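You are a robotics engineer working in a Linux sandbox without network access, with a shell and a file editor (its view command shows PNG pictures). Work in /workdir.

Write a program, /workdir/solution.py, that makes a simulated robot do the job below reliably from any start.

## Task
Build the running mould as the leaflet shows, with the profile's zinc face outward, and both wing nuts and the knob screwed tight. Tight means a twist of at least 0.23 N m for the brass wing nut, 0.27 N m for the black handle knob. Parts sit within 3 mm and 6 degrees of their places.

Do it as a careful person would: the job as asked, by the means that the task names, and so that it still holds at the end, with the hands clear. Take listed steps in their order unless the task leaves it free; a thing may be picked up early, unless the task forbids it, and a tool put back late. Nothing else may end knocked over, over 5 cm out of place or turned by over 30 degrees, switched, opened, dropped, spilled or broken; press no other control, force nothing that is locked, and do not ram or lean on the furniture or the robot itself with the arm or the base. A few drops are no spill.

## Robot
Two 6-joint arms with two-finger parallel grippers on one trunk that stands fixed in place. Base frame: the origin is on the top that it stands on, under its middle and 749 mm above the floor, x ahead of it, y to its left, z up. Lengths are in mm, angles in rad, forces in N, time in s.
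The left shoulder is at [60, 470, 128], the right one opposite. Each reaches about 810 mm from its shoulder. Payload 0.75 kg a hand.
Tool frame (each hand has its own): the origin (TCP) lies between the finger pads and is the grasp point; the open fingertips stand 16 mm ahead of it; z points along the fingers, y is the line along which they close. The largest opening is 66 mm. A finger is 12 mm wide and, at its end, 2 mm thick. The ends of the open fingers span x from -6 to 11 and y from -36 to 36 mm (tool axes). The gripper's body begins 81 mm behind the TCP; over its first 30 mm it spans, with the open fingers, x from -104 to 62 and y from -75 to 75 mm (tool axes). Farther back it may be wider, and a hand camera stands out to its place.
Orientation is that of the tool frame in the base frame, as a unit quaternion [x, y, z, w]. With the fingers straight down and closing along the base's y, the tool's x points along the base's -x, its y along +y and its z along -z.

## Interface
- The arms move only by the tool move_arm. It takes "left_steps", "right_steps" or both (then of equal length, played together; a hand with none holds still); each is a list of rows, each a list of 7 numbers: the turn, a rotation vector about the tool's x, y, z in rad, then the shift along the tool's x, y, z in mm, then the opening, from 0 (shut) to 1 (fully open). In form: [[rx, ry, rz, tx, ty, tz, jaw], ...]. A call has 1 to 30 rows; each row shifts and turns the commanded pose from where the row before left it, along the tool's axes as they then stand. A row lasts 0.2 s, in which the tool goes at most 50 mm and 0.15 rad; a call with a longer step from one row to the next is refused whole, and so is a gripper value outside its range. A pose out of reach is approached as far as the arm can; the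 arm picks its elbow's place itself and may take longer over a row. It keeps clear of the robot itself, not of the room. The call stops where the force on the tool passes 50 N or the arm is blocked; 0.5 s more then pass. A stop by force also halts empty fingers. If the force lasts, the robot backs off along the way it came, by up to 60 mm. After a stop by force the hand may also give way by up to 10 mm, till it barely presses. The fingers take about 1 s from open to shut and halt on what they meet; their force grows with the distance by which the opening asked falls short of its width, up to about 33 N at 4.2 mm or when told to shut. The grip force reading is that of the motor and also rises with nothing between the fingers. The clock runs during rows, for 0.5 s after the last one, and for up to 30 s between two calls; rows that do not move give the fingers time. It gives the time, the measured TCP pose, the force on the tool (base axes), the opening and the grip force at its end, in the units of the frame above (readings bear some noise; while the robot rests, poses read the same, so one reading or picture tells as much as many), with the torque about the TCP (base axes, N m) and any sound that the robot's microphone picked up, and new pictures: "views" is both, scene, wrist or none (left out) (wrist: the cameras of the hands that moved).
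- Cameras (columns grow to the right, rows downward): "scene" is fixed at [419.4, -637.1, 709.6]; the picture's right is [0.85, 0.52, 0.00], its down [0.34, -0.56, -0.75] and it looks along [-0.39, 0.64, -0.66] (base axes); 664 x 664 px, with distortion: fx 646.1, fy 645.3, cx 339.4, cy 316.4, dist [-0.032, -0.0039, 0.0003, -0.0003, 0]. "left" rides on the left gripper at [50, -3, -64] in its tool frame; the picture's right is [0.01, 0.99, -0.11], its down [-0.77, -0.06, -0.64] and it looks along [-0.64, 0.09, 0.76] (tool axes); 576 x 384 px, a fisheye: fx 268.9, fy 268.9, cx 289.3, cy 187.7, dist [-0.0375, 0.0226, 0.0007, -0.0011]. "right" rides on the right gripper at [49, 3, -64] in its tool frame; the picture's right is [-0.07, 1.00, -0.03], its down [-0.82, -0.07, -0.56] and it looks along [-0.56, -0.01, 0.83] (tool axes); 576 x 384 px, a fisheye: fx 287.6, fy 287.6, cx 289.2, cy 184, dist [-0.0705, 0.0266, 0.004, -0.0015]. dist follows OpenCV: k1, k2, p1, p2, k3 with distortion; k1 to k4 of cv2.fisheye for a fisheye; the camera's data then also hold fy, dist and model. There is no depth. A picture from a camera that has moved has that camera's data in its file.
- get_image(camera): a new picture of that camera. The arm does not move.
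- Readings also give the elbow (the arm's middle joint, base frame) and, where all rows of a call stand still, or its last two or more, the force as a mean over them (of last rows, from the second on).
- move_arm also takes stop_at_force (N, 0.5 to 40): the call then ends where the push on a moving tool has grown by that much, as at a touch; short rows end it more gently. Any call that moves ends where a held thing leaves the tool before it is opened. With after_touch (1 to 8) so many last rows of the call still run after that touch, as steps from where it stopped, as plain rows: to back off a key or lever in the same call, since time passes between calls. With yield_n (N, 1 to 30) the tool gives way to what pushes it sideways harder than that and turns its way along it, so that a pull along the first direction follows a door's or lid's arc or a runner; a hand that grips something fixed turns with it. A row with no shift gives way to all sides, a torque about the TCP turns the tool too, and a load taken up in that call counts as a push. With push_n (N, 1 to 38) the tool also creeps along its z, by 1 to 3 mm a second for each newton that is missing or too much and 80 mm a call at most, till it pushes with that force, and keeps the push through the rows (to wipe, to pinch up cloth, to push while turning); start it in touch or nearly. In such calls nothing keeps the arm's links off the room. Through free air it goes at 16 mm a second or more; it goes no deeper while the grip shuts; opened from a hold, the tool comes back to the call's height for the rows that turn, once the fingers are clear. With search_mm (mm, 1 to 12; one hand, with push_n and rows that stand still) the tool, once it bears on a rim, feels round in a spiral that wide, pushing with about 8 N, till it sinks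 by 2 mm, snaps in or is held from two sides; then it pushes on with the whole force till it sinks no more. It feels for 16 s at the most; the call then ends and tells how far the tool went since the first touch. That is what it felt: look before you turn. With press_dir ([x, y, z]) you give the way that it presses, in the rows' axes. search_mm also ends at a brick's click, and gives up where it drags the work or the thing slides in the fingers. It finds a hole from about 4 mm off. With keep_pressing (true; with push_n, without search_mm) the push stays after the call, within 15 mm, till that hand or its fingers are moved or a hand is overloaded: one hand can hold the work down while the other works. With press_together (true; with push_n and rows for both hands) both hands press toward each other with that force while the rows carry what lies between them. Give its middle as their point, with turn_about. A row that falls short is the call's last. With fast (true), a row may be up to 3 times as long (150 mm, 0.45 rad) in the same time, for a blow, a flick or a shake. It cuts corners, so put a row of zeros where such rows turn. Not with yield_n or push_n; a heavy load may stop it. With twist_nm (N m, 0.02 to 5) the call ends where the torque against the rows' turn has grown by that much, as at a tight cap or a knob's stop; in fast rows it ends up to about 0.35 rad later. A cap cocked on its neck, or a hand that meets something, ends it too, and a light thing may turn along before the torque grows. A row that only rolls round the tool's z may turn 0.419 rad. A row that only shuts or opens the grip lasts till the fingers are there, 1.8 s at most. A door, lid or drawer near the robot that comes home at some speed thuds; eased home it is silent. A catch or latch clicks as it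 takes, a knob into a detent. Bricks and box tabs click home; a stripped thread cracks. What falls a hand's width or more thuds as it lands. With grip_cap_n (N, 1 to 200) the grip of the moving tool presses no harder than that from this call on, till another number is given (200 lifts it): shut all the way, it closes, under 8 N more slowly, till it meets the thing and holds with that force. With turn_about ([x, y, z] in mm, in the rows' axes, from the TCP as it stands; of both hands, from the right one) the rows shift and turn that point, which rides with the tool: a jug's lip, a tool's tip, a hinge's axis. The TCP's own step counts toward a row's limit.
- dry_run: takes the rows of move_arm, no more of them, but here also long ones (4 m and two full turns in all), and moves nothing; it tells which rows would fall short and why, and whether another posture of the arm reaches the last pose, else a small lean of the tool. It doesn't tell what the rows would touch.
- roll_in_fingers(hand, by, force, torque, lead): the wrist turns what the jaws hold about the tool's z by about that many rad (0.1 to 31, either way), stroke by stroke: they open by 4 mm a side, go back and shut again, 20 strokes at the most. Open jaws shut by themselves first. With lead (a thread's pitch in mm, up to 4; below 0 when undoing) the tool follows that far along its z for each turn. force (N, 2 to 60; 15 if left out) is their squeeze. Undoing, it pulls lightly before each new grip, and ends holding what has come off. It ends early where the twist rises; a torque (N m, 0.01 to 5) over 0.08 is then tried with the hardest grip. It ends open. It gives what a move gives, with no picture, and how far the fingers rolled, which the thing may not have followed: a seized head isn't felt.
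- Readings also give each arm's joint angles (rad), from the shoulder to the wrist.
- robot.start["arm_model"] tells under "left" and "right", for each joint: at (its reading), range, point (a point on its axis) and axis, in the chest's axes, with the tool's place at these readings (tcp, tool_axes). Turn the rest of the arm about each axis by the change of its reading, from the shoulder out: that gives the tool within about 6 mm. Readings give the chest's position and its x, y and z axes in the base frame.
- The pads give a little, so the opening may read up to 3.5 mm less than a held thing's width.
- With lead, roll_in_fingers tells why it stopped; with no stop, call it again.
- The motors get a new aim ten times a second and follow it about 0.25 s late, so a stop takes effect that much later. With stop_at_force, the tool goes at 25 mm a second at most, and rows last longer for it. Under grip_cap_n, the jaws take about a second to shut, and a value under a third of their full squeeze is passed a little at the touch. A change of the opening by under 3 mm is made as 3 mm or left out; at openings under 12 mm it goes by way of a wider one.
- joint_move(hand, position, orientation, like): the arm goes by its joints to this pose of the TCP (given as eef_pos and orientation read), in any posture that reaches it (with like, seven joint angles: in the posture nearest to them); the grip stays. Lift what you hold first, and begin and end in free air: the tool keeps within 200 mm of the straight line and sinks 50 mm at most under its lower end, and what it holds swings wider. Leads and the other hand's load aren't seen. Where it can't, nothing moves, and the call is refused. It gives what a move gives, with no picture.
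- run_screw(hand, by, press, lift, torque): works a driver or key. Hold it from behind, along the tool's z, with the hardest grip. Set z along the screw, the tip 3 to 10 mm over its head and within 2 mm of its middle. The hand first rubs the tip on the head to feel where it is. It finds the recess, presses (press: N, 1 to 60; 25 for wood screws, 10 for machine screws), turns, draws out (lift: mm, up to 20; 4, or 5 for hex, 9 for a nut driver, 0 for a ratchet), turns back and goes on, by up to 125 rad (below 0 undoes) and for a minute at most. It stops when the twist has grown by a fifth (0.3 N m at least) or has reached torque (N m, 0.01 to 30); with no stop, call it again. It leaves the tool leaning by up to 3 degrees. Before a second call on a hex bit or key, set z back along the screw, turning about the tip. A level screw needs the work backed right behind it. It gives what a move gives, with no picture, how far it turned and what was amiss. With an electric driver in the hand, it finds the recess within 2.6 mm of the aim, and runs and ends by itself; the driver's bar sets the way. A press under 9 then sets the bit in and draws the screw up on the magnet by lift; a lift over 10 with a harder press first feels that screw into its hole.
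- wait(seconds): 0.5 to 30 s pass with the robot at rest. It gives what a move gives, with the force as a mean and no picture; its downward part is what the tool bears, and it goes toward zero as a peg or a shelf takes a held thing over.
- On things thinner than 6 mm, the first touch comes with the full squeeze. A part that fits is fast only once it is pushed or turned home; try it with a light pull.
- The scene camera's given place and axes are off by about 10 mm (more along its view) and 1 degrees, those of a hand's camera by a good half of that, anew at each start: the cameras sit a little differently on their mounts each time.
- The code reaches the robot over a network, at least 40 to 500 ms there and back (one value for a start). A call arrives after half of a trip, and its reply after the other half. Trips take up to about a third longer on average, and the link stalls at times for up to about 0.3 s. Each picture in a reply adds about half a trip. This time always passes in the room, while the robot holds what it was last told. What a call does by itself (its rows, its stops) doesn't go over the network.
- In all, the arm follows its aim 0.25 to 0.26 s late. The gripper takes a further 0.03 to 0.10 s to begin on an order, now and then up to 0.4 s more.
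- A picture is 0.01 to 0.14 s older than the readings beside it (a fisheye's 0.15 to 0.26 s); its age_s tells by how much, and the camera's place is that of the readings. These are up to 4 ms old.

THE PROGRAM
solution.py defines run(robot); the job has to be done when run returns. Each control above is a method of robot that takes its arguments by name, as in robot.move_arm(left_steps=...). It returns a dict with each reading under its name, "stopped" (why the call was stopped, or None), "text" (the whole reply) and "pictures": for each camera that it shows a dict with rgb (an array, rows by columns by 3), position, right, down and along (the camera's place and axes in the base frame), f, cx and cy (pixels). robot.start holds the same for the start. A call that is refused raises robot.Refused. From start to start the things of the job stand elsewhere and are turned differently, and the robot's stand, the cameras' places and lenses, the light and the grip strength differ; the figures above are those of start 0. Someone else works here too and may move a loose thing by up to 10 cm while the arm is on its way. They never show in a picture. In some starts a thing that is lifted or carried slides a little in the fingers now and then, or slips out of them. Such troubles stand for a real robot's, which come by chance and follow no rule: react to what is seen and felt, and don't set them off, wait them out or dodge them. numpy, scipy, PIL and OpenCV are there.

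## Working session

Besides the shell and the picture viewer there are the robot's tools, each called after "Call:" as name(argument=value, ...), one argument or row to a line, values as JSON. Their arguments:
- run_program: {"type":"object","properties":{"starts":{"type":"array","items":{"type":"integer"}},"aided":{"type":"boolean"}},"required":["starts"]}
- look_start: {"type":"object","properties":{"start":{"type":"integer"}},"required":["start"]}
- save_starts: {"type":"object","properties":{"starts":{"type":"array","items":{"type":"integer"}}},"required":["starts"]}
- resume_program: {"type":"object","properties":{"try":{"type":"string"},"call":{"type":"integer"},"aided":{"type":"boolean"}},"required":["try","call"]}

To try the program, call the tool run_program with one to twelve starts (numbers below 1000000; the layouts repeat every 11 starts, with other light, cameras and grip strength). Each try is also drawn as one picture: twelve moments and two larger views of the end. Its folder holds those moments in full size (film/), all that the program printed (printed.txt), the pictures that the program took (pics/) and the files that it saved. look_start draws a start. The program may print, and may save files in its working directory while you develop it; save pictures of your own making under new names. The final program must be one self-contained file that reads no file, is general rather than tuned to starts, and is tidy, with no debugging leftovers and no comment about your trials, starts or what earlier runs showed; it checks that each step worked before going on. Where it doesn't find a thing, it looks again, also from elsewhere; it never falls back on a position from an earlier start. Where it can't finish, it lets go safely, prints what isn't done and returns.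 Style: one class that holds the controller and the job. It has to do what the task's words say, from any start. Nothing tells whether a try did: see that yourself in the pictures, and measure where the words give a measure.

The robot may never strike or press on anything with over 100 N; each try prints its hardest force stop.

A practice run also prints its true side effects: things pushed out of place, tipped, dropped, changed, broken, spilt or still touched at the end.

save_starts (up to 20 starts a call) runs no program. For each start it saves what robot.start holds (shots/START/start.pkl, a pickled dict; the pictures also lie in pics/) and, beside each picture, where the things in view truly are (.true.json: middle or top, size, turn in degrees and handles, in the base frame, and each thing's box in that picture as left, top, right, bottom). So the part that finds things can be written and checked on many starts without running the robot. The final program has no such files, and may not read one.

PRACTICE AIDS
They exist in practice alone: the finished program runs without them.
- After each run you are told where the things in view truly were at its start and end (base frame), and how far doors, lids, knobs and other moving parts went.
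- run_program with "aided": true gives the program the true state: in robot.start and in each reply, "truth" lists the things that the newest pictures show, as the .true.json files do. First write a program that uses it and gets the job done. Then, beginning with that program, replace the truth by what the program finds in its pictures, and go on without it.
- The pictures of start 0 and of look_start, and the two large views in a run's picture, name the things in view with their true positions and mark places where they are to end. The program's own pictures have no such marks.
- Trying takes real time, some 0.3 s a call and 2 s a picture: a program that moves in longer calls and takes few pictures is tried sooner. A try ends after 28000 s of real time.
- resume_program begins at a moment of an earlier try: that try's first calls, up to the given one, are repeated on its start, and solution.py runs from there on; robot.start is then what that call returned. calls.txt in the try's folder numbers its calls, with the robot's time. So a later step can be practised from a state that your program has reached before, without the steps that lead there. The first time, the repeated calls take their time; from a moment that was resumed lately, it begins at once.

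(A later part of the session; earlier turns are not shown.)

```bash
cd /workdir && cat src/10_motion.py src/11_sight.py
```

```text
class MouldBuilder:
    """The controller of both arms, and the job."""

    def __init__(self, robot):
        self.robot, self.reply = robot, robot.start
        self.arms = [self.new_arm("left", 1), self.new_arm("right", -1)]
        self.fixtures = [Record(solid=ARM_BASE, pose=arm.shoulder) for arm in self.arms]
        self.parts, self.mould, self.site, self.held_off = [], [], [], {}
        self.bench, self.bench_edges, self.scale = 0.0, None, 1.0

    def new_arm(self, name, side):
        shoulder = at(60, 470 * side, 128)
        arm = Record(name=name, shoulder=shoulder, base=shoulder, mirror=np.array([-side, 1, 1, -side, 1, -side]),
                     errors=np.zeros((4, 6)), lead=SLACK / 4, opening=OPEN, held=None, grip=None, load=0.0)
        arm.aim = self.reading(arm)
        arm.q = self.joints(arm)
        arm.lens, arm.field = self.reply["pictures"][name], None
        arm.bracket = arm.mount = inv(arm.aim) @ camera_pose(arm.lens)
        return arm

    # ------------------------------------------------------------ readings

    def other(self, arm):
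        return self.arms[arm is self.arms[0]]

    def nearest(self, point):
        return min(self.arms, key=lambda arm: norm(arm.base[:3, 3] - point))

    def reading(self, arm):
        turn = Rotation.from_quat(self.reply[arm.name + "_orientation"]).as_matrix()
        return rigid(turn, self.reply[arm.name + "_eef_pos"])

    def joints(self, arm):
        return true_joints(arm.errors, inverse(inv(arm.shoulder) @ self.reading(arm)), arm.load)

    def tool(self, arm):
        return arm.base @ forward(self.joints(arm))

    def gap(self, arm):
        return self.reply[arm.name + "_finger_gap"]

    def push(self, arm):
        return self.reply[arm.name + "_ft_force"][2]

    def twist(self, arm):
        return self.reply[arm.name + "_ft_torque"][2]

    # ------------------------------------------------------------ planning

    def posture(self, arm, tool):
        """Joint angles that bring the tool to a pose, or None."""
        q = inverse(inv(arm.base) @ tool)
        return q if self.allowed(arm, q) else None

    def allowed(self, arm, q):
        within = all(np.all((LOW < angles) & (angles < HIGH)) for angles in (q, q - arm.errors[0]))
        return within and (rot(1, q[1]) @ UPPER_ARM)[0] + FOREARM * np.sin(q[1] + q[2]) > 95

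    def balls(self, arm, q, gap=None):
        balls = arm_balls(q, max(self.gap(arm), arm.opening) if gap is None else gap)
        balls[:, :3] = carry(arm.base, balls[:, :3])
        return balls

    def room(self, balls, skip=(), others=MAST_BALLS):
        """Least distance of the balls from other balls and from all things but those to skip."""
        room = min(60, apart(balls, others))
        for thing in self.fixtures + self.parts:
            local = (balls[:, :3] - thing.pose[:3, 3]) @ thing.pose[:3, :3]
            near = balls[np.maximum(thing.solid.low - local, local - thing.solid.high).max(1) - balls[:, 3] < room]
            if len(near) and not among(thing, skip):
                room = min(room, (distance_to(thing, near[:, :3]) - near[:, 3]).min())
        return room

    def clearance(self, arm, q):
        """Least distance of an arm and its load from everything else."""
        balls, other = self.balls(arm, q), self.other(arm)
        balls, upper_arm = balls[:-4], balls[-4:]
        if arm.held:
            balls = np.vstack([cloud(arm.held.solid, arm.base @ forward(q) @ arm.grip), balls])
        others = np.vstack([MAST_BALLS, self.balls(other, other.q) + (0, 0, 0, 15)])
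        return min(apart(balls[:-6], upper_arm), (balls[:, 2] - balls[:, 3]).min() - self.bench,
                   self.room(balls, [arm.held], others))

    def route(self, arm, goal):
        """Postures that lead to the goal with room to spare, or None."""
        ends = [(q, self.clearance(arm, q) - 1) for q in (arm.q, goal)]

        def free(a, b):
            shares = np.linspace(0, 1, 3 + int(stride(b - a) / 15))
            for q in a + (b - a) * RANDOM.permutation(shares)[:, None]:
                if self.clearance(arm, q) < min(MARGIN, *(room + 0.08 * stride(q - end) for end, room in ends)):
                    return False
            return True

        if free(arm.q, goal):
            return [goal]
        near = [[arm.q], [goal]]
        for attempt in range(240):
            side = attempt % 2
            end = near[side][0]
            raised = inverse(at(z=RANDOM.uniform(20, 60 + 2 * attempt)) @ forward(end))
            via = raised + RANDOM.normal(size=6) * min(0.004 * attempt, 0.4) * (1, 1, 1, 1, 1, 2)
            if self.allowed(arm, via) and free(end, via):
                for partner in near[1 - side][:1] + near[1 - side][1:][-6:]:
                    if free(via, partner):
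                        return [partner, via, goal] if side else [via, partner, goal]
                near[side].append(via)
        return None

    # ------------------------------------------------------------ motion

    def command(self, arm, q):
        """The pose to ask for, so that the joints come to rest at q."""
        return arm.shoulder @ forward(q - arm.errors[0] - (arm.errors[1] + SAG) * weight_torque(q, arm.load))

    def rows(self, arm, aims):
        steps = [differ(inv(a) @ b, np.eye(4)) for a, b in zip([arm.aim] + aims, aims)]
        return [[*step[3:].tolist(), *step[:3].tolist(), arm.opening / OPEN] for step in steps]

    def play(self, arm, postures, **options):
        """Runs one row for each posture; returns why that was stopped, or None."""
        for first in range(0, len(postures), 30):
            batch = postures[first:first + 30]
            aims = [self.command(arm, q) for q in batch]
            self.reply = self.robot.move_arm(**{arm.name + "_steps": self.rows(arm, aims)}, **options)
            arm.q, arm.aim = batch[-1], aims[-1]
            if self.reply["stopped"]:
                arm.q = min(batch, key=lambda q: stride(q - arm.lead - self.joints(arm)))
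                arm.aim = self.command(arm, arm.q)
                return self.reply["stopped"]
        return None

    def roll(self, arm, angle, pace, **options):
        """Turns the hand about its own axis; returns why that was stopped, or None."""
        count = int(abs(angle) / pace) + 1
        rows = [[0, 0, float(angle) / count, 0, 0, 0, arm.opening / OPEN]] * count
        self.reply = self.robot.move_arm(**{arm.name + "_steps": rows}, **options)
        if self.reply["stopped"]:
            angle = self.joints(arm)[5] - arm.q[5]
        arm.q, arm.aim = arm.q + (0, 0, 0, 0, 0, angle), arm.aim @ at(yaw=angle)
        return self.reply["stopped"]

    def sweep(self, arm, a, b):
        """Rows from one posture to another that begin and end gently."""
        tools = [forward(q) for q in np.linspace(a, b, 9)]
        steps = np.array([differ(one, two) for one, two in zip(tools, tools[1:])])
        count = 8 * max(norm(steps[:, :3], axis=1).max() / (22 if arm.held else 34), norm(steps[:, 3:], axis=1).max() / 0.135)
        pace = np.r_[0.3, 0.7, np.ones(max(0, int(count) - 1)), 0.7, 0.3]
        return list(a + (b - a) * (pace.cumsum() / pace.sum())[:, None])

    def glide(self, arm, postures):
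        rows = []
        for a, b in zip([arm.q] + postures, postures):
            rows += self.sweep(arm, a, b) + [b] if stride(b - a) > 0 else [b]
        if self.play(arm, rows):
            raise RuntimeError(f"the {arm.name} arm was stopped on its way")
        self.hop(arm, arm.q)

    def travel(self, arm, goal):
        route = self.route(arm, goal)
        if route is None:
            raise RuntimeError(f"the {arm.name} arm finds no free way")
        self.glide(arm, route)

    def hop(self, arm, q):
        """A short move by the joints, which also rids the commanded pose of the errors that rows have added up."""
        aim = self.command(arm, q)
        try:
            self.reply = self.robot.joint_move(hand=arm.name, position=aim[:3, 3].tolist(),
                                               orientation=Rotation.from_matrix(aim[:3, :3]).as_quat().tolist(),
                                               like=self.reply[arm.name + "_joint angles"])
            arm.q, arm.aim = q, aim
        except self.robot.Refused:
            self.play(arm, self.sweep(arm, arm.q, q))
        if self.reply["stopped"]:
            raise RuntimeError(f"the {arm.name} arm was stopped")

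    def park(self, arm):
        if stride(arm.q - PARKED * arm.mirror) > 0:
            self.travel(arm, PARKED * arm.mirror)


    # ------------------------------------------------------------ sight

    def imagine(self, arm, q):
        """The view from a posture, without its picture."""
        other = self.other(arm)
        balls = np.vstack([MAST_BALLS, self.balls(arm, q)[-10:], self.balls(other, self.joints(other))[-19:]])
        return Record(arm=arm, lens=arm.lens, mask=arm.field, slope=None, gap=self.gap(arm),
                      T=arm.base @ forward(q) @ arm.mount, doubt=np.repeat([0.5, 0.0015], 3), balls=balls,
                      screens=self.fixtures + fingers(self.tool(other), self.gap(other)))

    def look(self, arm):
        self.reply = self.robot.wait(seconds=0.5)
        arm.lens = self.robot.get_image(camera=arm.name)["pictures"][arm.name]
        view = self.imagine(arm, true_joints(arm.errors, joint_readings(arm, arm.lens), arm.load))
        prepare(view)
        return view

    def vantages(self, arm, target, distance, rise, count):
        """Free postures from which a hand's camera faces a target, within these distances and elevations."""
        arm.field = open_field(arm.lens, arm.mount, self.gap(arm))
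        found = []
        for attempt in range(4000):
            along = rot(2, RANDOM.uniform(0, 2 * np.pi)) @ rot(1, RANDOM.uniform(*rise))[:, 0]
            right = unit(np.cross(along, UP))
            turn = np.column_stack([right, np.cross(along, right), along]) @ rot(2, RANDOM.uniform(0, 2 * np.pi))
            eye = target - along * (RANDOM.uniform(*distance) + attempt / 40)
            q = self.posture(arm, rigid(turn @ rot(0, -0.25), eye) @ inv(arm.mount))
            if q is not None and q[2] > 0.6 and abs(q[3]) < 1.7 and self.clearance(arm, q) > MARGIN + 8:
                found.append(q)
                if len(found) == count:
                    break
        return found

    def visit(self, arm, postures):
        """Goes to the first of the postures to which there is a way."""
        for q in postures[:4]:
            route = self.route(arm, q)
            if route:
                self.glide(arm, route)
                return True
        return False

    def resting(self, parts, shift=2.0, turn=0.015, give=1.0):
        """Parts that stand on the bench together, as a body to fit."""
        first = parts[0]
        foot = self.bench + self.scale * first.kind.foot
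        level = at(*first.pose[:2, 3], foot, yaw_of(first.pose)) @ inv(first.pose)
        for part in parts:
            part.pose = level @ part.pose
        lean = 0.02 if first.kind.foot else 0.0015 * give
        turn *= 12 if first.name == "nut" else 1
        return Record(parts=parts, pivot=at(*middle(first)[:2], foot, yaw_of(first.pose)), step=np.zeros(6),
                      spread=np.array([shift, shift, 0.5 * give, lean, lean, turn]), loose=np.array([1, 1, 0, 0, 0, 1]))

    def gripped(self, arm):
        """The part in a hand, as a body to fit: it may slide and swing between the pads."""
        arm.held.pose = self.tool(arm) @ arm.grip
        spread = np.array([2, 0.5, 2, 0.015, 0.05, 0.15 if arm.held.name == "nut" else 0.015])
        return Record(parts=[arm.held], pivot=self.tool(arm) @ PADS, step=np.zeros(6), spread=spread,
                      loose=np.array([0.5, 0, 0.5, 0, 1, 0]))

    def follow(self, views, body):
        """Fits a body near where it is believed to be; returns how well the pictures bear that out."""
        start, results = [part.pose for part in body.parts], []
        for smears in ((), (3, 1.5, 1)):
            place(body.parts, start)
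            hunt(views, body, self.parts, smears)
            fit(views, [body], self.parts)
            results.append((support(views, body.parts, self.parts), [part.pose for part in body.parts], body.step))
        merit, poses, body.step = max(results, key=lambda result: result[0])
        place(body.parts, poses)
        return merit

    def track(self, views, body):
        """Follows a body, seeking ever more widely till it is well borne out; returns whether it was found."""
        start, spread, least = [part.pose for part in body.parts], body.spread, body.parts[0].kind.least
        results = [(0.75 * least, start, np.zeros(6))]
        for width in (1, 3, 3, 7, 7):
            body.spread = spread * width**body.loose
            results.append((self.follow(views, body) - 0.02 * (width - 1), [part.pose for part in body.parts], body.step))
            place(body.parts, start)
            if results[-1][0] > 1.4 * least:
                break
        _, poses, body.step = max(results, key=lambda result: result[0])
        place(body.parts, poses)
        return poses is not start

    def guesses(self, part, views, low, high):
        """Lists of poses at which a part may stand, the likeliest first."""
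        foot = self.bench + self.scale * part.kind.foot
        if part.name == "plate":
            block = self.named("block")[0]
            yield [block.pose @ at(x * self.scale, 0, 0, turn) for x in (-15, 15) for turn in HALF_TURNS]
            return
        rivals = self.fixtures + [other for other in self.parts if other is not part and not other.kind.foot
                                  and not (part.kind.foot and other.name == "block")]
        for poses in sightings(views, part.solid, self.scale * part.kind.rim, foot, low, high, part.kind.guesses):
            centre = middle(Record(solid=part.solid, pose=poses[0]))
            if norm(centre[:2]) > 45 and all(distance_to(thing, centre[None]) > 4 for thing in rivals):
                yield poses

    def find(self, part, views, low=(-230, -460), high=(410, 460)):
        """Seeks a part in a rectangle of the bench; returns whether it is there."""
        best = (-1, part.pose)
        for poses in islice(self.guesses(part, views, low, high), 6):
            near = sorted(views, key=lambda view: norm(view.T[:2, 3] - poses[0][:2, 3]))[:12]
            for part.pose in poses:
                best = max(best, (self.follow(near, self.resting([part])), part.pose), key=lambda trial: trial[0])
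            if best[0] > 1.4 * part.kind.least:
                break
        part.pose = best[1]
        return best[0] > part.kind.least

    def gauge(self, views):
        """Finds the size of the parts, roughly, by a brace."""
        brace, trials = new_part("brace", 1), []
        for (pose,) in list(islice(self.guesses(brace, views, (-230, -460), (410, 460)), 2)):
            for scale in np.arange(0.88, 1.13, 0.02):
                brace = new_part("brace", scale, pose)
                body = self.resting([brace])
                body.spread[0] = 8
                hunt(views, body, [])
                trials.append((support(views, [brace], []), scale))
        self.scale = max(trials, default=(0, 1.0))[1]

    def overlook(self, target):
        """Views from high over a place, taken by the nearest free hand."""
        arm = min(self.arms, key=lambda arm: (arm.held is not None, norm(arm.base[:3, 3] - target)))
        if not self.other(arm).held:
            self.park(self.other(arm))
        views = []
        for _ in range(4):
            postures = self.vantages(arm, np.r_[target[:2], 30], (260, 320), (1.05, 1.5), 12)
            postures.sort(key=lambda q: -min((stride(q - joint_readings(arm, view.lens)) for view in views), default=0))
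            if self.visit(arm, postures):
                views.append(self.look(arm))
        return views

    def relocate(self, part):
        """Looks for a part that isn't where it was believed to be: round that place, then all over the bench."""
        centre = middle(part)
        if not (self.find(part, self.overlook(centre), centre[:2] - 270, centre[:2] + 270)
                or self.find(part, self.survey())):
            raise RuntimeError(f"the {part.name} is nowhere to be seen")

    def survey(self):
        views = []
        for arm in self.arms:
            self.park(arm)
        for arm in self.arms:
            for q in SURVEY * arm.mirror:
                self.glide(arm, [q])
                views.append(self.look(arm))
                views[-1].bracket = inv(self.reading(arm)) @ camera_pose(arm.lens)
            self.park(arm)
        return views

    def calibrate(self, views):
        """Finds the arms' errors, the bench and the leaflet; returns whether the bench's grain sufficed."""
        for arm in self.arms:
            seats = [differ(view.bracket, arm.bracket) for view in views if view.arm is arm]
            arm.bracket = nudge(arm.bracket, np.median(seats, 0))
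        self.bench, marks = adjust(self.arms, views)
        if len(marks) < 500:
            return False
        self.bench_edges = ConvexHull(marks).equations
        for view in views:
            prepare(view)
            view.doubt = np.repeat([0.1, 0.0003], 3)
        self.fixtures.append(Record(solid=LEAFLET, pose=leaflet_foot(views, self.bench) @ LEAFLET_LEAN))
        return True

    def take_stock(self, views):
        """Finds all parts and their size."""
        self.gauge(views)
        for name in ("brace", "brace", "slipper", "stock", "block", "pin", "plate", "knob", "nut", "nut"):
            part = new_part(name, self.scale)
            if not self.find(part, views):
                self.relocate(part)
            self.parts.append(part)
        large = [part for part in self.parts if part.name in ("brace", "slipper", "stock")]
        self.scale *= fit(views, [self.resting([part]) for part in large], self.parts, resize=True)[1]
        for part in self.parts:
            part.solid = resized(SHAPES[part.name], self.scale)
        fit(views, [self.resting([part]) for part in self.parts], self.parts)

    def named(self, name):
        return [part for part in self.parts if part.name == name and not among(part, self.mould)]
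```

```bash
cd /workdir && cat src/12_plan.py
```

```text
    # ------------------------------------------------------------ choosing grips and places

    def sized(self, pose):
        return rigid(pose[:3, :3], self.scale * pose[:3, 3])

    def seat(self, step):
        """Where a step's part belongs, as the slipper and the stock now stand."""
        hosts = self.mould + self.site[len(self.mould):]
        a, b = (carry(hosts[host].pose @ self.sized(step.seat), (self.scale * x, 0, 0))
                for host, x in zip(step.hosts, (-HOLES, HOLES)))
        return at(*(a + b) / 2, np.arctan2(b[1] - a[1], b[0] - a[0]))

    def grasps(self, part):
        """Tool poses in the part's frame, each with a mark against it."""
        for (rank, hold), spin, tilt in product(enumerate(part.kind.holds), part.kind.spins, part.kind.tilts):
            tips = rigid(rot(2, spin) @ DOWN @ rot(1, tilt), self.scale * np.array(hold) + (0, 0, 5 * abs(tilt)))
            yield tips @ at(-part.kind.off, 0, -TIPS), 0.15 * ((rank + 1) // 2) + 1.5 * abs(tilt)

    def awkwardness(self, arm, tool, part, lift, turns=(0,)):
        """How hard it is to bring a hand straight down to a pose at a part, and turn it there: from 0 to infinity."""
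        low, high = self.posture(arm, at(z=5) @ tool), self.posture(arm, at(z=lift) @ tool)
        if low is None or high is None or stride(low - high) > 250 + 2 * lift:
            return np.inf
        turned = [low + turn * ROLL for turn in turns]
        if not (self.allowed(arm, turned[0]) and self.allowed(arm, turned[-1])):
            return np.inf
        gap = self.scale * part.kind.width + 2 * SIDE_GAP
        room = self.room(np.vstack([self.balls(arm, q, gap)[:-4] for q in turned + [(low + high) / 2, high]]), [part],
                         MAST_BALLS + (0, 0, 0, 12))
        if room < 0 or self.meets_base(arm, low):
            return np.inf
        return 5 * max(0, 0.9 - high[2])**2 + max(0, abs(low[5]) - 2.6) + 3 * np.exp(-room / 1.5)

    def meets_base(self, arm, q):
        """Whether the robot would hold the hand off the arm's own base in this posture, or just beyond it."""
        tool, key = forward(q), (arm.name, *q.round(2))
        if norm(tool[:2, 3]) < 215 and key not in self.held_off:
            beyond = inverse(at(*-8 * unit(tool[:2, 3]), -10) @ tool)
            way = [self.command(arm, q) for q in np.linspace(arm.q, beyond, 12)]
            self.held_off[key] = "last pose" in self.robot.dry_run(**{arm.name + "_steps": self.rows(arm, way)})["text"]
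        return self.held_off.get(key, False)

    def plan(self, part, seats, lift=0, arms=None):
        """The best way to take a part where it stands and lower it onto one of the seats, or None."""
        best, known = Record(cost=99), {}

        def rate(arm, tool, lift):
            key = (arm.name, lift, *tool.round(2).ravel())
            if key not in known:
                known[key] = self.awkwardness(arm, tool, part, lift)
            return known[key]

        for (grasp, mark), arm in product(sorted(self.grasps(part), key=lambda pair: pair[1]), arms or self.arms):
            wrist = carry(grasp, (0, 0, -HAND)) + lift * UP
            for seat in seats if mark < best.cost - 0.1 else ():
                if norm(carry(seat, wrist) - arm.base[:3, 3]) < REACH:
                    cost = mark + rate(arm, part.pose @ grasp, 60)
                    cost += rate(arm, seat @ grasp, lift + 25) if cost < best.cost - 0.1 else np.inf
                    if cost < best.cost:
                        best = Record(cost=cost, part=part, arm=arm, grasp=grasp, seat=seat)
        return best if best.cost < 99 else None

    def plan_step(self, step, part, arms=None):
        seats = [self.seat(step) @ at(z=step.release, yaw=turn) for turn in part.kind.alike]
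        return self.plan(part, seats, self.scale * step.entries[0] - step.release, arms)

    def plan_screwing(self, step, part):
        """Which hand turns a part on its stud, from which posture, and how the other holds a brace; or None."""
        stud, best = self.seat(step), Record(cost=99)
        holds = sorted(((brace, grasp, mark / 4 + 2 * np.exp(-norm((brace.pose @ grasp - stud)[:2, 3]) / 60))
                        for brace in self.mould if brace.name == "brace" for grasp, mark in self.grasps(brace)),
                       key=lambda hold: hold[2])
        for arm in self.arms:
            helper, turns = self.other(arm), []
            for yaw in ANY_TURN:
                tool = stud @ rigid(rot(2, yaw) @ DOWN, (0, 0, TIPS + self.scale * part.kind.holds[0][2] + 3.5))
                if (cost := self.awkwardness(arm, tool, part, 40, STROKE)) < best.cost:
                    q = inverse(inv(arm.base) @ tool)
                    turns.append((cost, tool, np.vstack([self.balls(arm, q + turn * ROLL, OPEN) for turn in STROKE])))
            for brace, grasp, mark in holds if turns else ():
                if mark + min(turn[0] for turn in turns) < best.cost - 0.1:
                    mark += self.awkwardness(helper, brace.pose @ grasp, brace, 45)
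                    for cost, tool, swept in turns if mark < best.cost else ():
                        room = apart(self.balls(helper, inverse(inv(helper.base) @ brace.pose @ grasp), 26), swept)
                        if room > 15 and (cost := cost + mark + 2 * np.exp(-room / 12)) < best.cost:
                            best = Record(cost=cost, arm=arm, start=inv(stud) @ tool, hold=Record(arm=helper, part=brace, grasp=grasp))
        return best if best.cost < 99 else None

    def on_bench(self, points):
        """How far points lie within the part of the bench that was seen."""
        return -(points[..., :2] @ self.bench_edges[:, :2].T + self.bench_edges[:, 2]).max(-1)

    def stake_out(self, pose):
        self.site = [new_part(name, self.scale, pose) for name in ("slipper", "stock")]

    def in_the_way(self, part):
        """Whether a loose part stands on the site, or so near that the mould would keep the hand from it."""
        if part.name not in ("stock", "brace", "nut", "knob") or among(part, self.mould):
            return False
        site = self.site[:1] if part.name == "stock" else self.site
        return any(distance_to(thing, carry(part.pose, part.solid.spots)).min() < 10
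                   or distance_to(thing, middle(part)[None]) < 48 for thing in site)

    def plan_aside(self, part, step=None):
        """A plan that sets a part down clear of the site, and where it can be taken to a step's seat; or None."""
        home, spots, fitting = part.pose, [], []
        shoulder = self.nearest(middle(part)).base[:2, 3]
        for x, y, yaw in RANDOM.uniform((-120, -340, 0), (340, 340, 2 * np.pi), (700, 3)):
            part.pose, far = at(x, y, self.bench, yaw), norm((x, y) - shoulder)
            balls = cloud(part.solid, part.pose)
            if far < 680 and self.on_bench(balls).min() > 15 and abs(balls[:, 1]).max() < 355 and not self.in_the_way(part):
                spots.append((min(45, self.room(balls, [part])) - max(0, far - 560) / 8, part.pose))
        for room, part.pose in sorted(spots, key=lambda spot: -spot[0]):
            if room > 5 and len(fitting) < 12 and (not step or (onward := self.plan_step(step, part)) and onward.cost < 2.5):
                fitting.append(part.pose)
        part.pose = home
        return self.plan(part, fitting)

    def plan_drag(self, part, step):
        """A plan that draws a brace by one end away from an arm's base, to where it can be picked up; or None."""
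        home, spots = part.pose, []
        away = unit((middle(part) - self.nearest(middle(part)).base[:3, 3]) * (1, 1, 0))
        for length, turn in product((70, 100, 130), (0, 0.5, -0.5, 1, -1, 1.5, -1.5)):
            way = [at(*share * length * rot(2, turn) @ away) @ home for share in (0.25, 0.5, 0.75, 1)]
            balls, part.pose = np.vstack([cloud(part.solid, pose) for pose in way]), way[-1]
            if self.room(balls, [part]) > 5 and self.on_bench(middle(part)) > 50 and (onward := self.plan_step(step, part)):
                spots.append((onward.cost + length / 500, part.pose))
        part.pose, part.kind = home, BRACE_END
        plan = next(filter(None, (self.plan(part, [spot]) for _, spot in sorted(spots, key=lambda spot: spot[0]))), None)
        part.kind = KINDS[part.name]
        return plan

    def rehearsal(self, site):
        """The costs, one by one, of building the mould with the slipper at this pose."""
        slipper, hands = self.named("slipper")[0], {part.name: self.nearest(middle(part)) for part in self.parts}
        for part in filter(self.in_the_way, self.parts):
            part.pose = AWAY
            yield 1 + (part.name != "nut")
        if site is not slipper.pose:
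            yield 1.5 + price(self.plan(slipper, [site]))
        slipper.pose, self.mould = site, [slipper]
        for step in STEPS:
            plan = cheapest(self.plan_step(step, part) for part in self.named(step.kind))
            if plan is None:
                part = min(self.named(step.kind), key=lambda part: part.pose[2, 3])
                yield np.inf if part.kind.foot else part.pose is not AWAY
                part.pose = self.seat(step)
                plan = self.plan_step(step, part, [hands[part.name]])
            if plan is None:
                yield 4
                plan = self.plan_step(step, part)
            yield price(plan)
            plan.part.pose = plan.seat
            self.mould.append(plan.part)
            if step.twist:
                yield price(self.plan_screwing(step, plan.part))

    def rehearse(self, site, limit):
        """What it would cost to build the mould at a site, reckoned no further than the limit."""
        poses, total = [part.pose for part in self.parts], 0
        self.stake_out(site)
        for cost in self.rehearsal(site):
            if (total := total + cost) >= limit:
                break
        place(self.parts, poses)
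        self.mould = []
        return total

    def choose_site(self):
        """A pose for the slipper at which the mould has room and every part can be brought to it."""
        slipper = self.named("slipper")[0]
        sites = np.array([at(x, y, self.bench, yaw) for x, y, yaw in product(
            range(-40, 341, 15), range(-180, 181, 15), np.radians(range(0, 360, 10)))])

        def spread_out(points):
            return self.scale * np.array(points) @ sites[:, :3, :3].transpose(0, 2, 1) + sites[:, None, :3, 3]

        def strain(points, name, reach):
            shoulder = self.nearest(middle(self.named(name)[0])).base[:3, 3]
            return ((norm((spread_out(points) - shoulder)[..., :2], axis=2) - reach).clip(0) / 50)**2

        cost = (strain([(0, 0, 0), (70, -12, 0)], "pin", 500).sum(1)
                + strain([(82, 44, 0), (82, -44, 0)], "brace", 520).clip(0, 1.2).sum(1)
                + strain([(0, STUD_Y, 0), (0, -STUD_Y, 0), (STUD_X, 0, 0)], "knob", 480).clip(0, 1.2).sum(1))
        feet = spread_out([(0, 100, 0), (0, -100, 0), (216, 0, 0)])
        studs = spread_out([(0, STUD_Y, 0), (0, -STUD_Y, 0), (STUD_X, 0, 0), (70, 0, 0)])
        keep = (cost < 7) & (self.on_bench(feet).min(1) > 0) & (norm(studs[..., :2], axis=2).min(1) > 85)
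        sites, cost = sites[keep], cost[keep]
        border = spread_out([(x, y, 10) for x in (-20, 20) for y in range(-110, 111, 20)]
                            + [(x, y, 10) for x in range(-42, 229, 18) for y in (9, -9 - 14 * (x > 0))])
        room = norm(border[..., :2], axis=2).min(1) - 63
        for thing in self.fixtures + self.named("block"):
            room = np.minimum(room, distance_to(thing, border.reshape(-1, 3)).reshape(border.shape[:2]).min(1))
        tight = np.where(room > 6, 2 * np.exp(-room / 10), np.inf)
        for part in self.named("nut") + self.named("brace") + self.named("knob"):
            cost += norm((border - middle(part))[..., :2], axis=2).min(1) < 48
        order = np.argsort(cost + tight + RANDOM.uniform(0, 0.7, len(cost)))
        trials, best = [(tight[k], sites[k]) for k in order[:300] if tight[k] < np.inf], (np.inf, None)
        self.stake_out(slipper.pose)
        if self.room(cloud(self.site[1].solid, slipper.pose), [p for p in self.parts if p.name != "block"]) > 20:
            trials.insert(0, (0, slipper.pose))
        for rank, (mark, site) in enumerate(trials):
            if rank < 100 or best[0] > 8:
                best = min(best, (mark + self.rehearse(site, best[0] - mark + 0.01), site), key=lambda trial: trial[0])
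        if best[1] is None:
            raise RuntimeError("there is no room to build the mould")
        self.stake_out(best[1])
        return best[1]
```

```bash
cd /workdir && cat src/13_hand.py src/14_build.py src/99_run.py
```

```text
    # ------------------------------------------------------------ fine motion

    def line(self, arm, shift, pace):
        """Rows that go straight on from the pose last asked for."""
        start = arm.base @ forward(arm.q - arm.lead)
        return [inverse(inv(arm.base) @ at(*point) @ start) + arm.lead
                for point in np.linspace(0, shift, 2 + int(norm(shift) / pace))[1:]]

    def rise(self, arm, lift):
        self.play(arm, self.line(arm, lift * UP, 6))

    def jaws(self, arm, opening):
        arm.opening = min(opening, OPEN)
        self.play(arm, [arm.q] * 4)

    def settle(self, arm, tool, keys, tolerance):
        """Comes down to a pose afresh until, for all the joints' friction, key points of the tool are over their places."""
        goal = inverse(inv(arm.base) @ tool)
        back = inverse(inv(arm.base) @ at(z=12) @ tool) - SLACK
        for attempt in range(10):
            self.hop(arm, back + arm.lead)
            self.hop(arm, goal + arm.lead)
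            miss = goal - self.joints(arm)
            off = carry(self.tool(arm), keys) - carry(tool, keys)
            self.note("settle", off[:, :2].ravel(), differ(self.tool(arm), tool)[2:] * (1, 1e3, 1e3, 1e3), miss * 1e3, arm.lead * 1e3, self.reply["t"])
            if norm(off[:, :2], axis=1).max() < tolerance * (1 + attempt / 8) and norm(miss) < 0.03 * tolerance * (1 + attempt / 8):
                return
            arm.lead = (arm.lead + miss * max(0.5, 1 - attempt / 4)).clip(-0.04, 0.04)
        raise RuntimeError(f"the {arm.name} hand doesn't get to its place")

    def lower(self, arm, height, force):
        """Lowers the tool to a height, or till it gets no further; returns how far short of it the tool is."""
        short, idle = self.tool(arm)[2, 3] - height, self.push(arm)
        while short > 0.7:
            rows = self.line(arm, (5 * (short > 10) - short) * UP, 2)
            stopped = self.play(arm, rows + rows[-1:], stop_at_force=float(np.clip(force + idle - self.push(arm), 3, force)))
            self.note("lower", self.tool(arm)[:3, 3] - (0, 0, height), np.array(self.reply[arm.name + "_ft_force"]), bool(stopped))
            before, short = short, self.tool(arm)[2, 3] - height
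            if short > before - 1:
                break
        return short

    def approach(self, arm, tool):
        """Travels to a little way over a pose."""
        for lift in (25, 15, 5):
            q = self.posture(arm, at(z=lift) @ tool)
            if q is not None and q[2] > 0.55:
                return self.travel(arm, q)
        raise RuntimeError(f"the {arm.name} arm can't reach its work")

    # ------------------------------------------------------------ handling

    def own_view(self, arm):
        """A view whose camera is taken as exact, so that things are placed as this hand will meet them."""
        view = self.look(arm)
        view.doubt = view.doubt / 100
        return view

    def straddle(self, plan, parts):
        """Lowers the open fingers round a part that stands with these parts; returns whether they got there."""
        arm, part = plan.arm, plan.part
        clear = at(z=min(38, part.solid.high[2] - carry(plan.grasp, (0, 0, TIPS))[2] + 8))
        arm.opening = OPEN
        self.approach(arm, clear @ part.pose @ plan.grasp)
        for tolerance in (1.5, 0.6):
            views = [self.own_view(arm)]
            if part.kind.foot:
                self.track(views, self.resting(self.named("block") + self.named("pin") + self.named("plate"), give=2))
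            if not self.track(views, self.resting(parts, give=2)):
                return False
            self.settle(arm, clear @ part.pose @ plan.grasp, [(0, 0, TIPS)], tolerance)
        self.jaws(arm, self.scale * part.kind.width + 2 * SIDE_GAP)
        if self.lower(arm, (part.pose @ plan.grasp)[2, 3], 6) < 4:
            return True
        self.rise(arm, 45)
        return False

    def shut_on(self, arm, part):
        self.jaws(arm, 0)
        self.note("grip", self.gap(arm), self.scale * part.kind.width, self.reply[arm.name + "_grip_force"])
        return -5 < self.gap(arm) - self.scale * part.kind.width < 2

    def take(self, plan):
        """Picks a part up; returns whether it is in the hand."""
        arm, part = plan.arm, plan.part
        self.park(self.other(arm))
        if not self.straddle(plan, [part]):
            return False
        if self.shut_on(arm, part):
            slid = differ(inv(self.tool(arm)) @ part.pose @ plan.grasp, at()) * (1, 0, 1, 0, 1, 0)
            arm.held, arm.grip, arm.load = part, nudge(at(), slid) @ inv(plan.grasp), part.kind.mass * self.scale**3
            self.rise(arm, 45)
        else:
            self.let_go(arm)
        return self.holding(arm)

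    def holding(self, arm):
        if arm.held and self.gap(arm) < max(0.8, self.scale * arm.held.kind.width - 5):
            arm.held, arm.load = None, 0.0
        return arm.held is not None

    def let_go(self, arm):
        self.jaws(arm, self.gap(arm) + 2 * SIDE_GAP + 3)
        arm.held, arm.load = None, 0.0
        self.rise(arm, 45)
        self.jaws(arm, OPEN)

    def check_grip(self, arm):
        if not (self.holding(arm) and self.track([self.own_view(arm)], self.gripped(arm))):
            raise RuntimeError("the part has slipped in the fingers")
        arm.grip = inv(self.tool(arm)) @ arm.held.pose

    def put_down(self, arm, spot):
        part = arm.held
        self.check_grip(arm)
        self.approach(arm, at(z=12) @ spot @ inv(arm.grip))
        self.check_grip(arm)
        tool = spot @ inv(arm.grip)
        self.settle(arm, at(z=12) @ tool, [(0, 0, TIPS)], 1.5)
        self.lower(arm, tool[2, 3] - 4, 6)
        self.let_go(arm)
        return self.track([self.look(arm)], self.resting([part]))

    def drag(self, plan):
        """Slides a part along the bench; returns whether it got to its place."""
        arm, part = plan.arm, plan.part
        self.park(self.other(arm))
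        if not self.straddle(plan, [part]):
            return False
        if self.shut_on(arm, part):
            self.rise(arm, 6)
            self.play(arm, self.line(arm, (plan.seat - part.pose)[:3, 3], 6))
            part.pose = plan.seat
        self.let_go(arm)
        return self.track([self.look(arm)], self.resting([part]))

    def post_watcher(self, arm, keys):
        """Brings the other hand to where its camera best shows how the held part stands to the mould."""
        arm.held.pose = self.tool(arm) @ arm.grip
        watcher, poses = self.other(arm), [part.pose for part in self.parts]
        if watcher.opening < OPEN:
            self.jaws(watcher, OPEN)
        points = carry(arm.held.pose, keys)
        arm.field = open_field(arm.lens, arm.mount, self.gap(arm))

        def uncertainty(q):
            bodies = [self.gripped(arm), self.resting(self.mould, give=2)]
            covariance = fit([self.imagine(arm, self.joints(arm)), self.imagine(watcher, q)], bodies, self.parts, (2,))[0]
            place(self.parts, poses)
            rates = np.hstack([sign * body_rates(Record(points=points.repeat(3, 0), rates=np.tile(np.diag([1, 1, 0.5]), (len(points), 1))),
                                                 body.pivot) for sign, body in zip((1, -1), bodies)])
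            return np.trace(rates @ covariance @ rates.T)

        postures = self.vantages(watcher, points.mean(0), (110, 200), (0.2, 0.9), 24)
        return self.visit(watcher, sorted(postures, key=uncertainty))

    def measure(self, arm, part):
        """Finds the mould, and a part in the hand or newly on the mould, in new pictures of both hands."""
        views = [self.own_view(arm), self.look(self.other(arm))]
        bodies = [self.gripped(arm) if arm.held else mounted(part, part.pose, 3), self.resting(self.mould, give=2)]
        for body in bodies:
            if not self.track(views, body):
                raise RuntimeError(f"the {body.parts[0].name} isn't where it was")
        fit(views, bodies, self.parts, (3, 2))
        seats = [self.mould[0].pose] + [self.seat(step) for step in STEPS]
        fit(views, bodies[:1] + list(map(mounted, self.mould, seats)), self.parts, (2, 2))
        if arm.held:
            arm.grip = inv(self.tool(arm)) @ part.pose

    def offsets(self, step, part):
        """How far a part's key points are from their places in the mould."""
        keys, pose = self.scale * np.array(part.kind.keys), inv(self.seat(step)) @ part.pose
        return min((carry(pose @ at(yaw=turn), keys) - keys for turn in part.kind.alike), key=norm)

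    def insert(self, step, plan):
        """Lowers the held part onto its seat, and looks at each entry whether it has gone in."""
        arm, part, entries = plan.arm, plan.part, self.scale * np.array(step.entries)
        keys, aim = self.scale * np.array(part.kind.keys), np.array([0, step.aside])
        turn = min(part.kind.alike, key=lambda turn: abs(wrap(yaw_of(self.seat(step)) + turn - yaw_of(plan.seat))))

        def tool(lift):
            return self.seat(step) @ at(*aim, lift, turn) @ inv(arm.grip)

        def offsets():
            self.measure(arm, part)
            self.note("off", self.offsets(step, part), differ(part.pose, self.seat(step) @ at(yaw=turn))[3:] * 1e3)
            return self.offsets(step, part)

        def sinks(lift, under):
            self.lower(arm, tool(lift)[2, 3], 8)
            return offsets()[:, 2].max() < under

        self.check_grip(arm)
        self.approach(arm, tool(entries[0] + 8))
        self.settle(arm, tool(entries[0] + 12), carry(arm.grip, keys), 1.5)
        self.post_watcher(arm, keys)
        for attempt in range(5):
            for _ in range(5):
                if norm(offsets()[:, :2] - aim, axis=1).max() < 0.6:
                    break
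                self.settle(arm, tool(entries[0] + 8), carry(arm.grip, keys), 0.45)
            if all(sinks(entry - 8, entry - 2.5) for entry in entries) and (step.twist or sinks(step.release or -2, step.release + 8)):
                return
            off = self.offsets(step, part)
            aim = aim - 0.6 * (off[:, :2].mean(0) - (0, step.aside)).clip(-1.5, 1.5)
            self.rise(arm, entries[0] + 12 - off[:, 2].min())
        raise RuntimeError(f"the {step.name} doesn't go in")

    # ------------------------------------------------------------ screwing

    def screw(self, step, part):
        """Screws a part down its stud and tightens it, while the other hand holds the mould by a brace."""
        plan = self.plan_screwing(step, part)
        if plan is None:
            raise RuntimeError(f"the hands have no room to screw the {step.name}")
        arm, helper, stroke = plan.arm, plan.hold.arm, part.kind.stroke
        self.note("screwing", arm.name, plan.cost, plan.hold.grasp[:3, 3], np.degrees(np.arccos(-plan.hold.grasp[2, 2])))
        start = self.seat(step) @ plan.start
        ahead = (yaw_of(start) - yaw_of(part.pose)) % np.pi * (part.name == "nut")
        fork = Record(arm=arm, part=part, grasp=inv(part.pose) @ start @ at(yaw=ahead))
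        self.park(arm)
        if not (self.straddle(plan.hold, self.mould + [part]) and self.shut_on(helper, plan.hold.part)
                and self.straddle(fork, self.mould + [part])):
            raise RuntimeError(f"the hands don't get to the {step.name}")
        goal, idle = inverse(inv(arm.base) @ self.seat(step) @ plan.start), []
        self.hop(arm, arm.q - arm.lead)
        for _ in range(40):
            self.jaws(arm, self.scale * part.kind.width + part.kind.fork)
            stopped = self.roll(arm, stroke - ahead, 0.12, twist_nm=0.2)
            self.note("stroke", self.tool(arm)[:3, 3] - (arm.base @ forward(goal))[:3, 3], self.gap(arm), self.twist(arm), np.array(self.reply[arm.name + "_ft_force"]), self.tool(helper)[:3, 3])
            if stopped:
                break
            idle.append(self.twist(arm))
            self.jaws(arm, OPEN - 10)
            self.roll(arm, -stroke, 0.39)
            arm.q, ahead = arm.q + 0.5 * (goal - self.joints(arm)) * (1 - ROLL), 0
        for _ in range(16):
            self.roll(arm, 0.012, 0.02)
            self.note("tight", self.joints(arm)[5] * 1e3, self.gap(arm), self.twist(arm) - np.median(idle), np.array(self.reply[arm.name + "_ft_force"]), self.tool(helper)[:3, 3])
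            if self.twist(arm) - np.median(idle) > step.twist:
                break
        self.roll(arm, -0.03, 0.02)
        part.pose = at(*self.seat(step)[:3, 3], yaw_of(self.tool(arm)) + 0.5)
        self.jaws(arm, OPEN - 20)
        self.let_go(arm)
        self.let_go(helper)
        self.measure(arm, part)
    # ------------------------------------------------------------ the build

    def set_up(self):
        for arm in self.arms:
            self.hop(arm, arm.q)
        views = self.survey()
        if not self.calibrate(views):
            raise RuntimeError("the bench's grain doesn't show")
        self.take_stock(views)

    def shift(self, part, planner):
        """Moves a part to another place on the bench."""
        for attempt in range(4):
            plan = planner(part)
            if plan and self.take(plan) and self.put_down(plan.arm, plan.seat):
                return
            self.relocate(part)
        raise RuntimeError(f"the {part.name} can't be moved")

    def lay_slipper(self):
        site, slipper = self.choose_site(), self.named("slipper")[0]
        for part in filter(self.in_the_way, self.parts):
            self.shift(part, self.plan_aside)
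        if site is not slipper.pose:
            self.shift(slipper, lambda part: self.plan(part, [site]))
        self.mould = [slipper]
        self.stake_out(slipper.pose)

    def bring_within_reach(self, part, step):
        plan = part.name == "brace" and self.plan_drag(part, step)
        if not plan:
            self.shift(part, lambda part: self.plan_aside(part, step))
        elif not self.drag(plan):
            self.relocate(part)

    def fetch(self, step):
        for attempt in range(5):
            plan = cheapest(self.plan_step(step, part) for part in self.named(step.kind))
            if plan is None:
                self.bring_within_reach(self.named(step.kind)[-attempt % len(self.named(step.kind))], step)
            elif self.take(plan):
                return plan
            else:
                self.relocate(plan.part)
        raise RuntimeError(f"the {step.name} can't be picked up")

    def mount(self, step):
        plan = self.fetch(step)
        self.insert(step, plan)
        self.let_go(plan.arm)
        self.measure(plan.arm, plan.part)
        self.note("released", self.offsets(step, plan.part))
        if step.twist:
            self.screw(step, plan.part)
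        self.note("seated", self.offsets(step, plan.part))
        self.mould.append(plan.part)

def run(robot):
    import pickle
    m = MouldBuilder(robot)
    views = m.survey()
    m.robot = None
    pickle.dump((m.__dict__, views), open("survey.pkl", "wb"))
```

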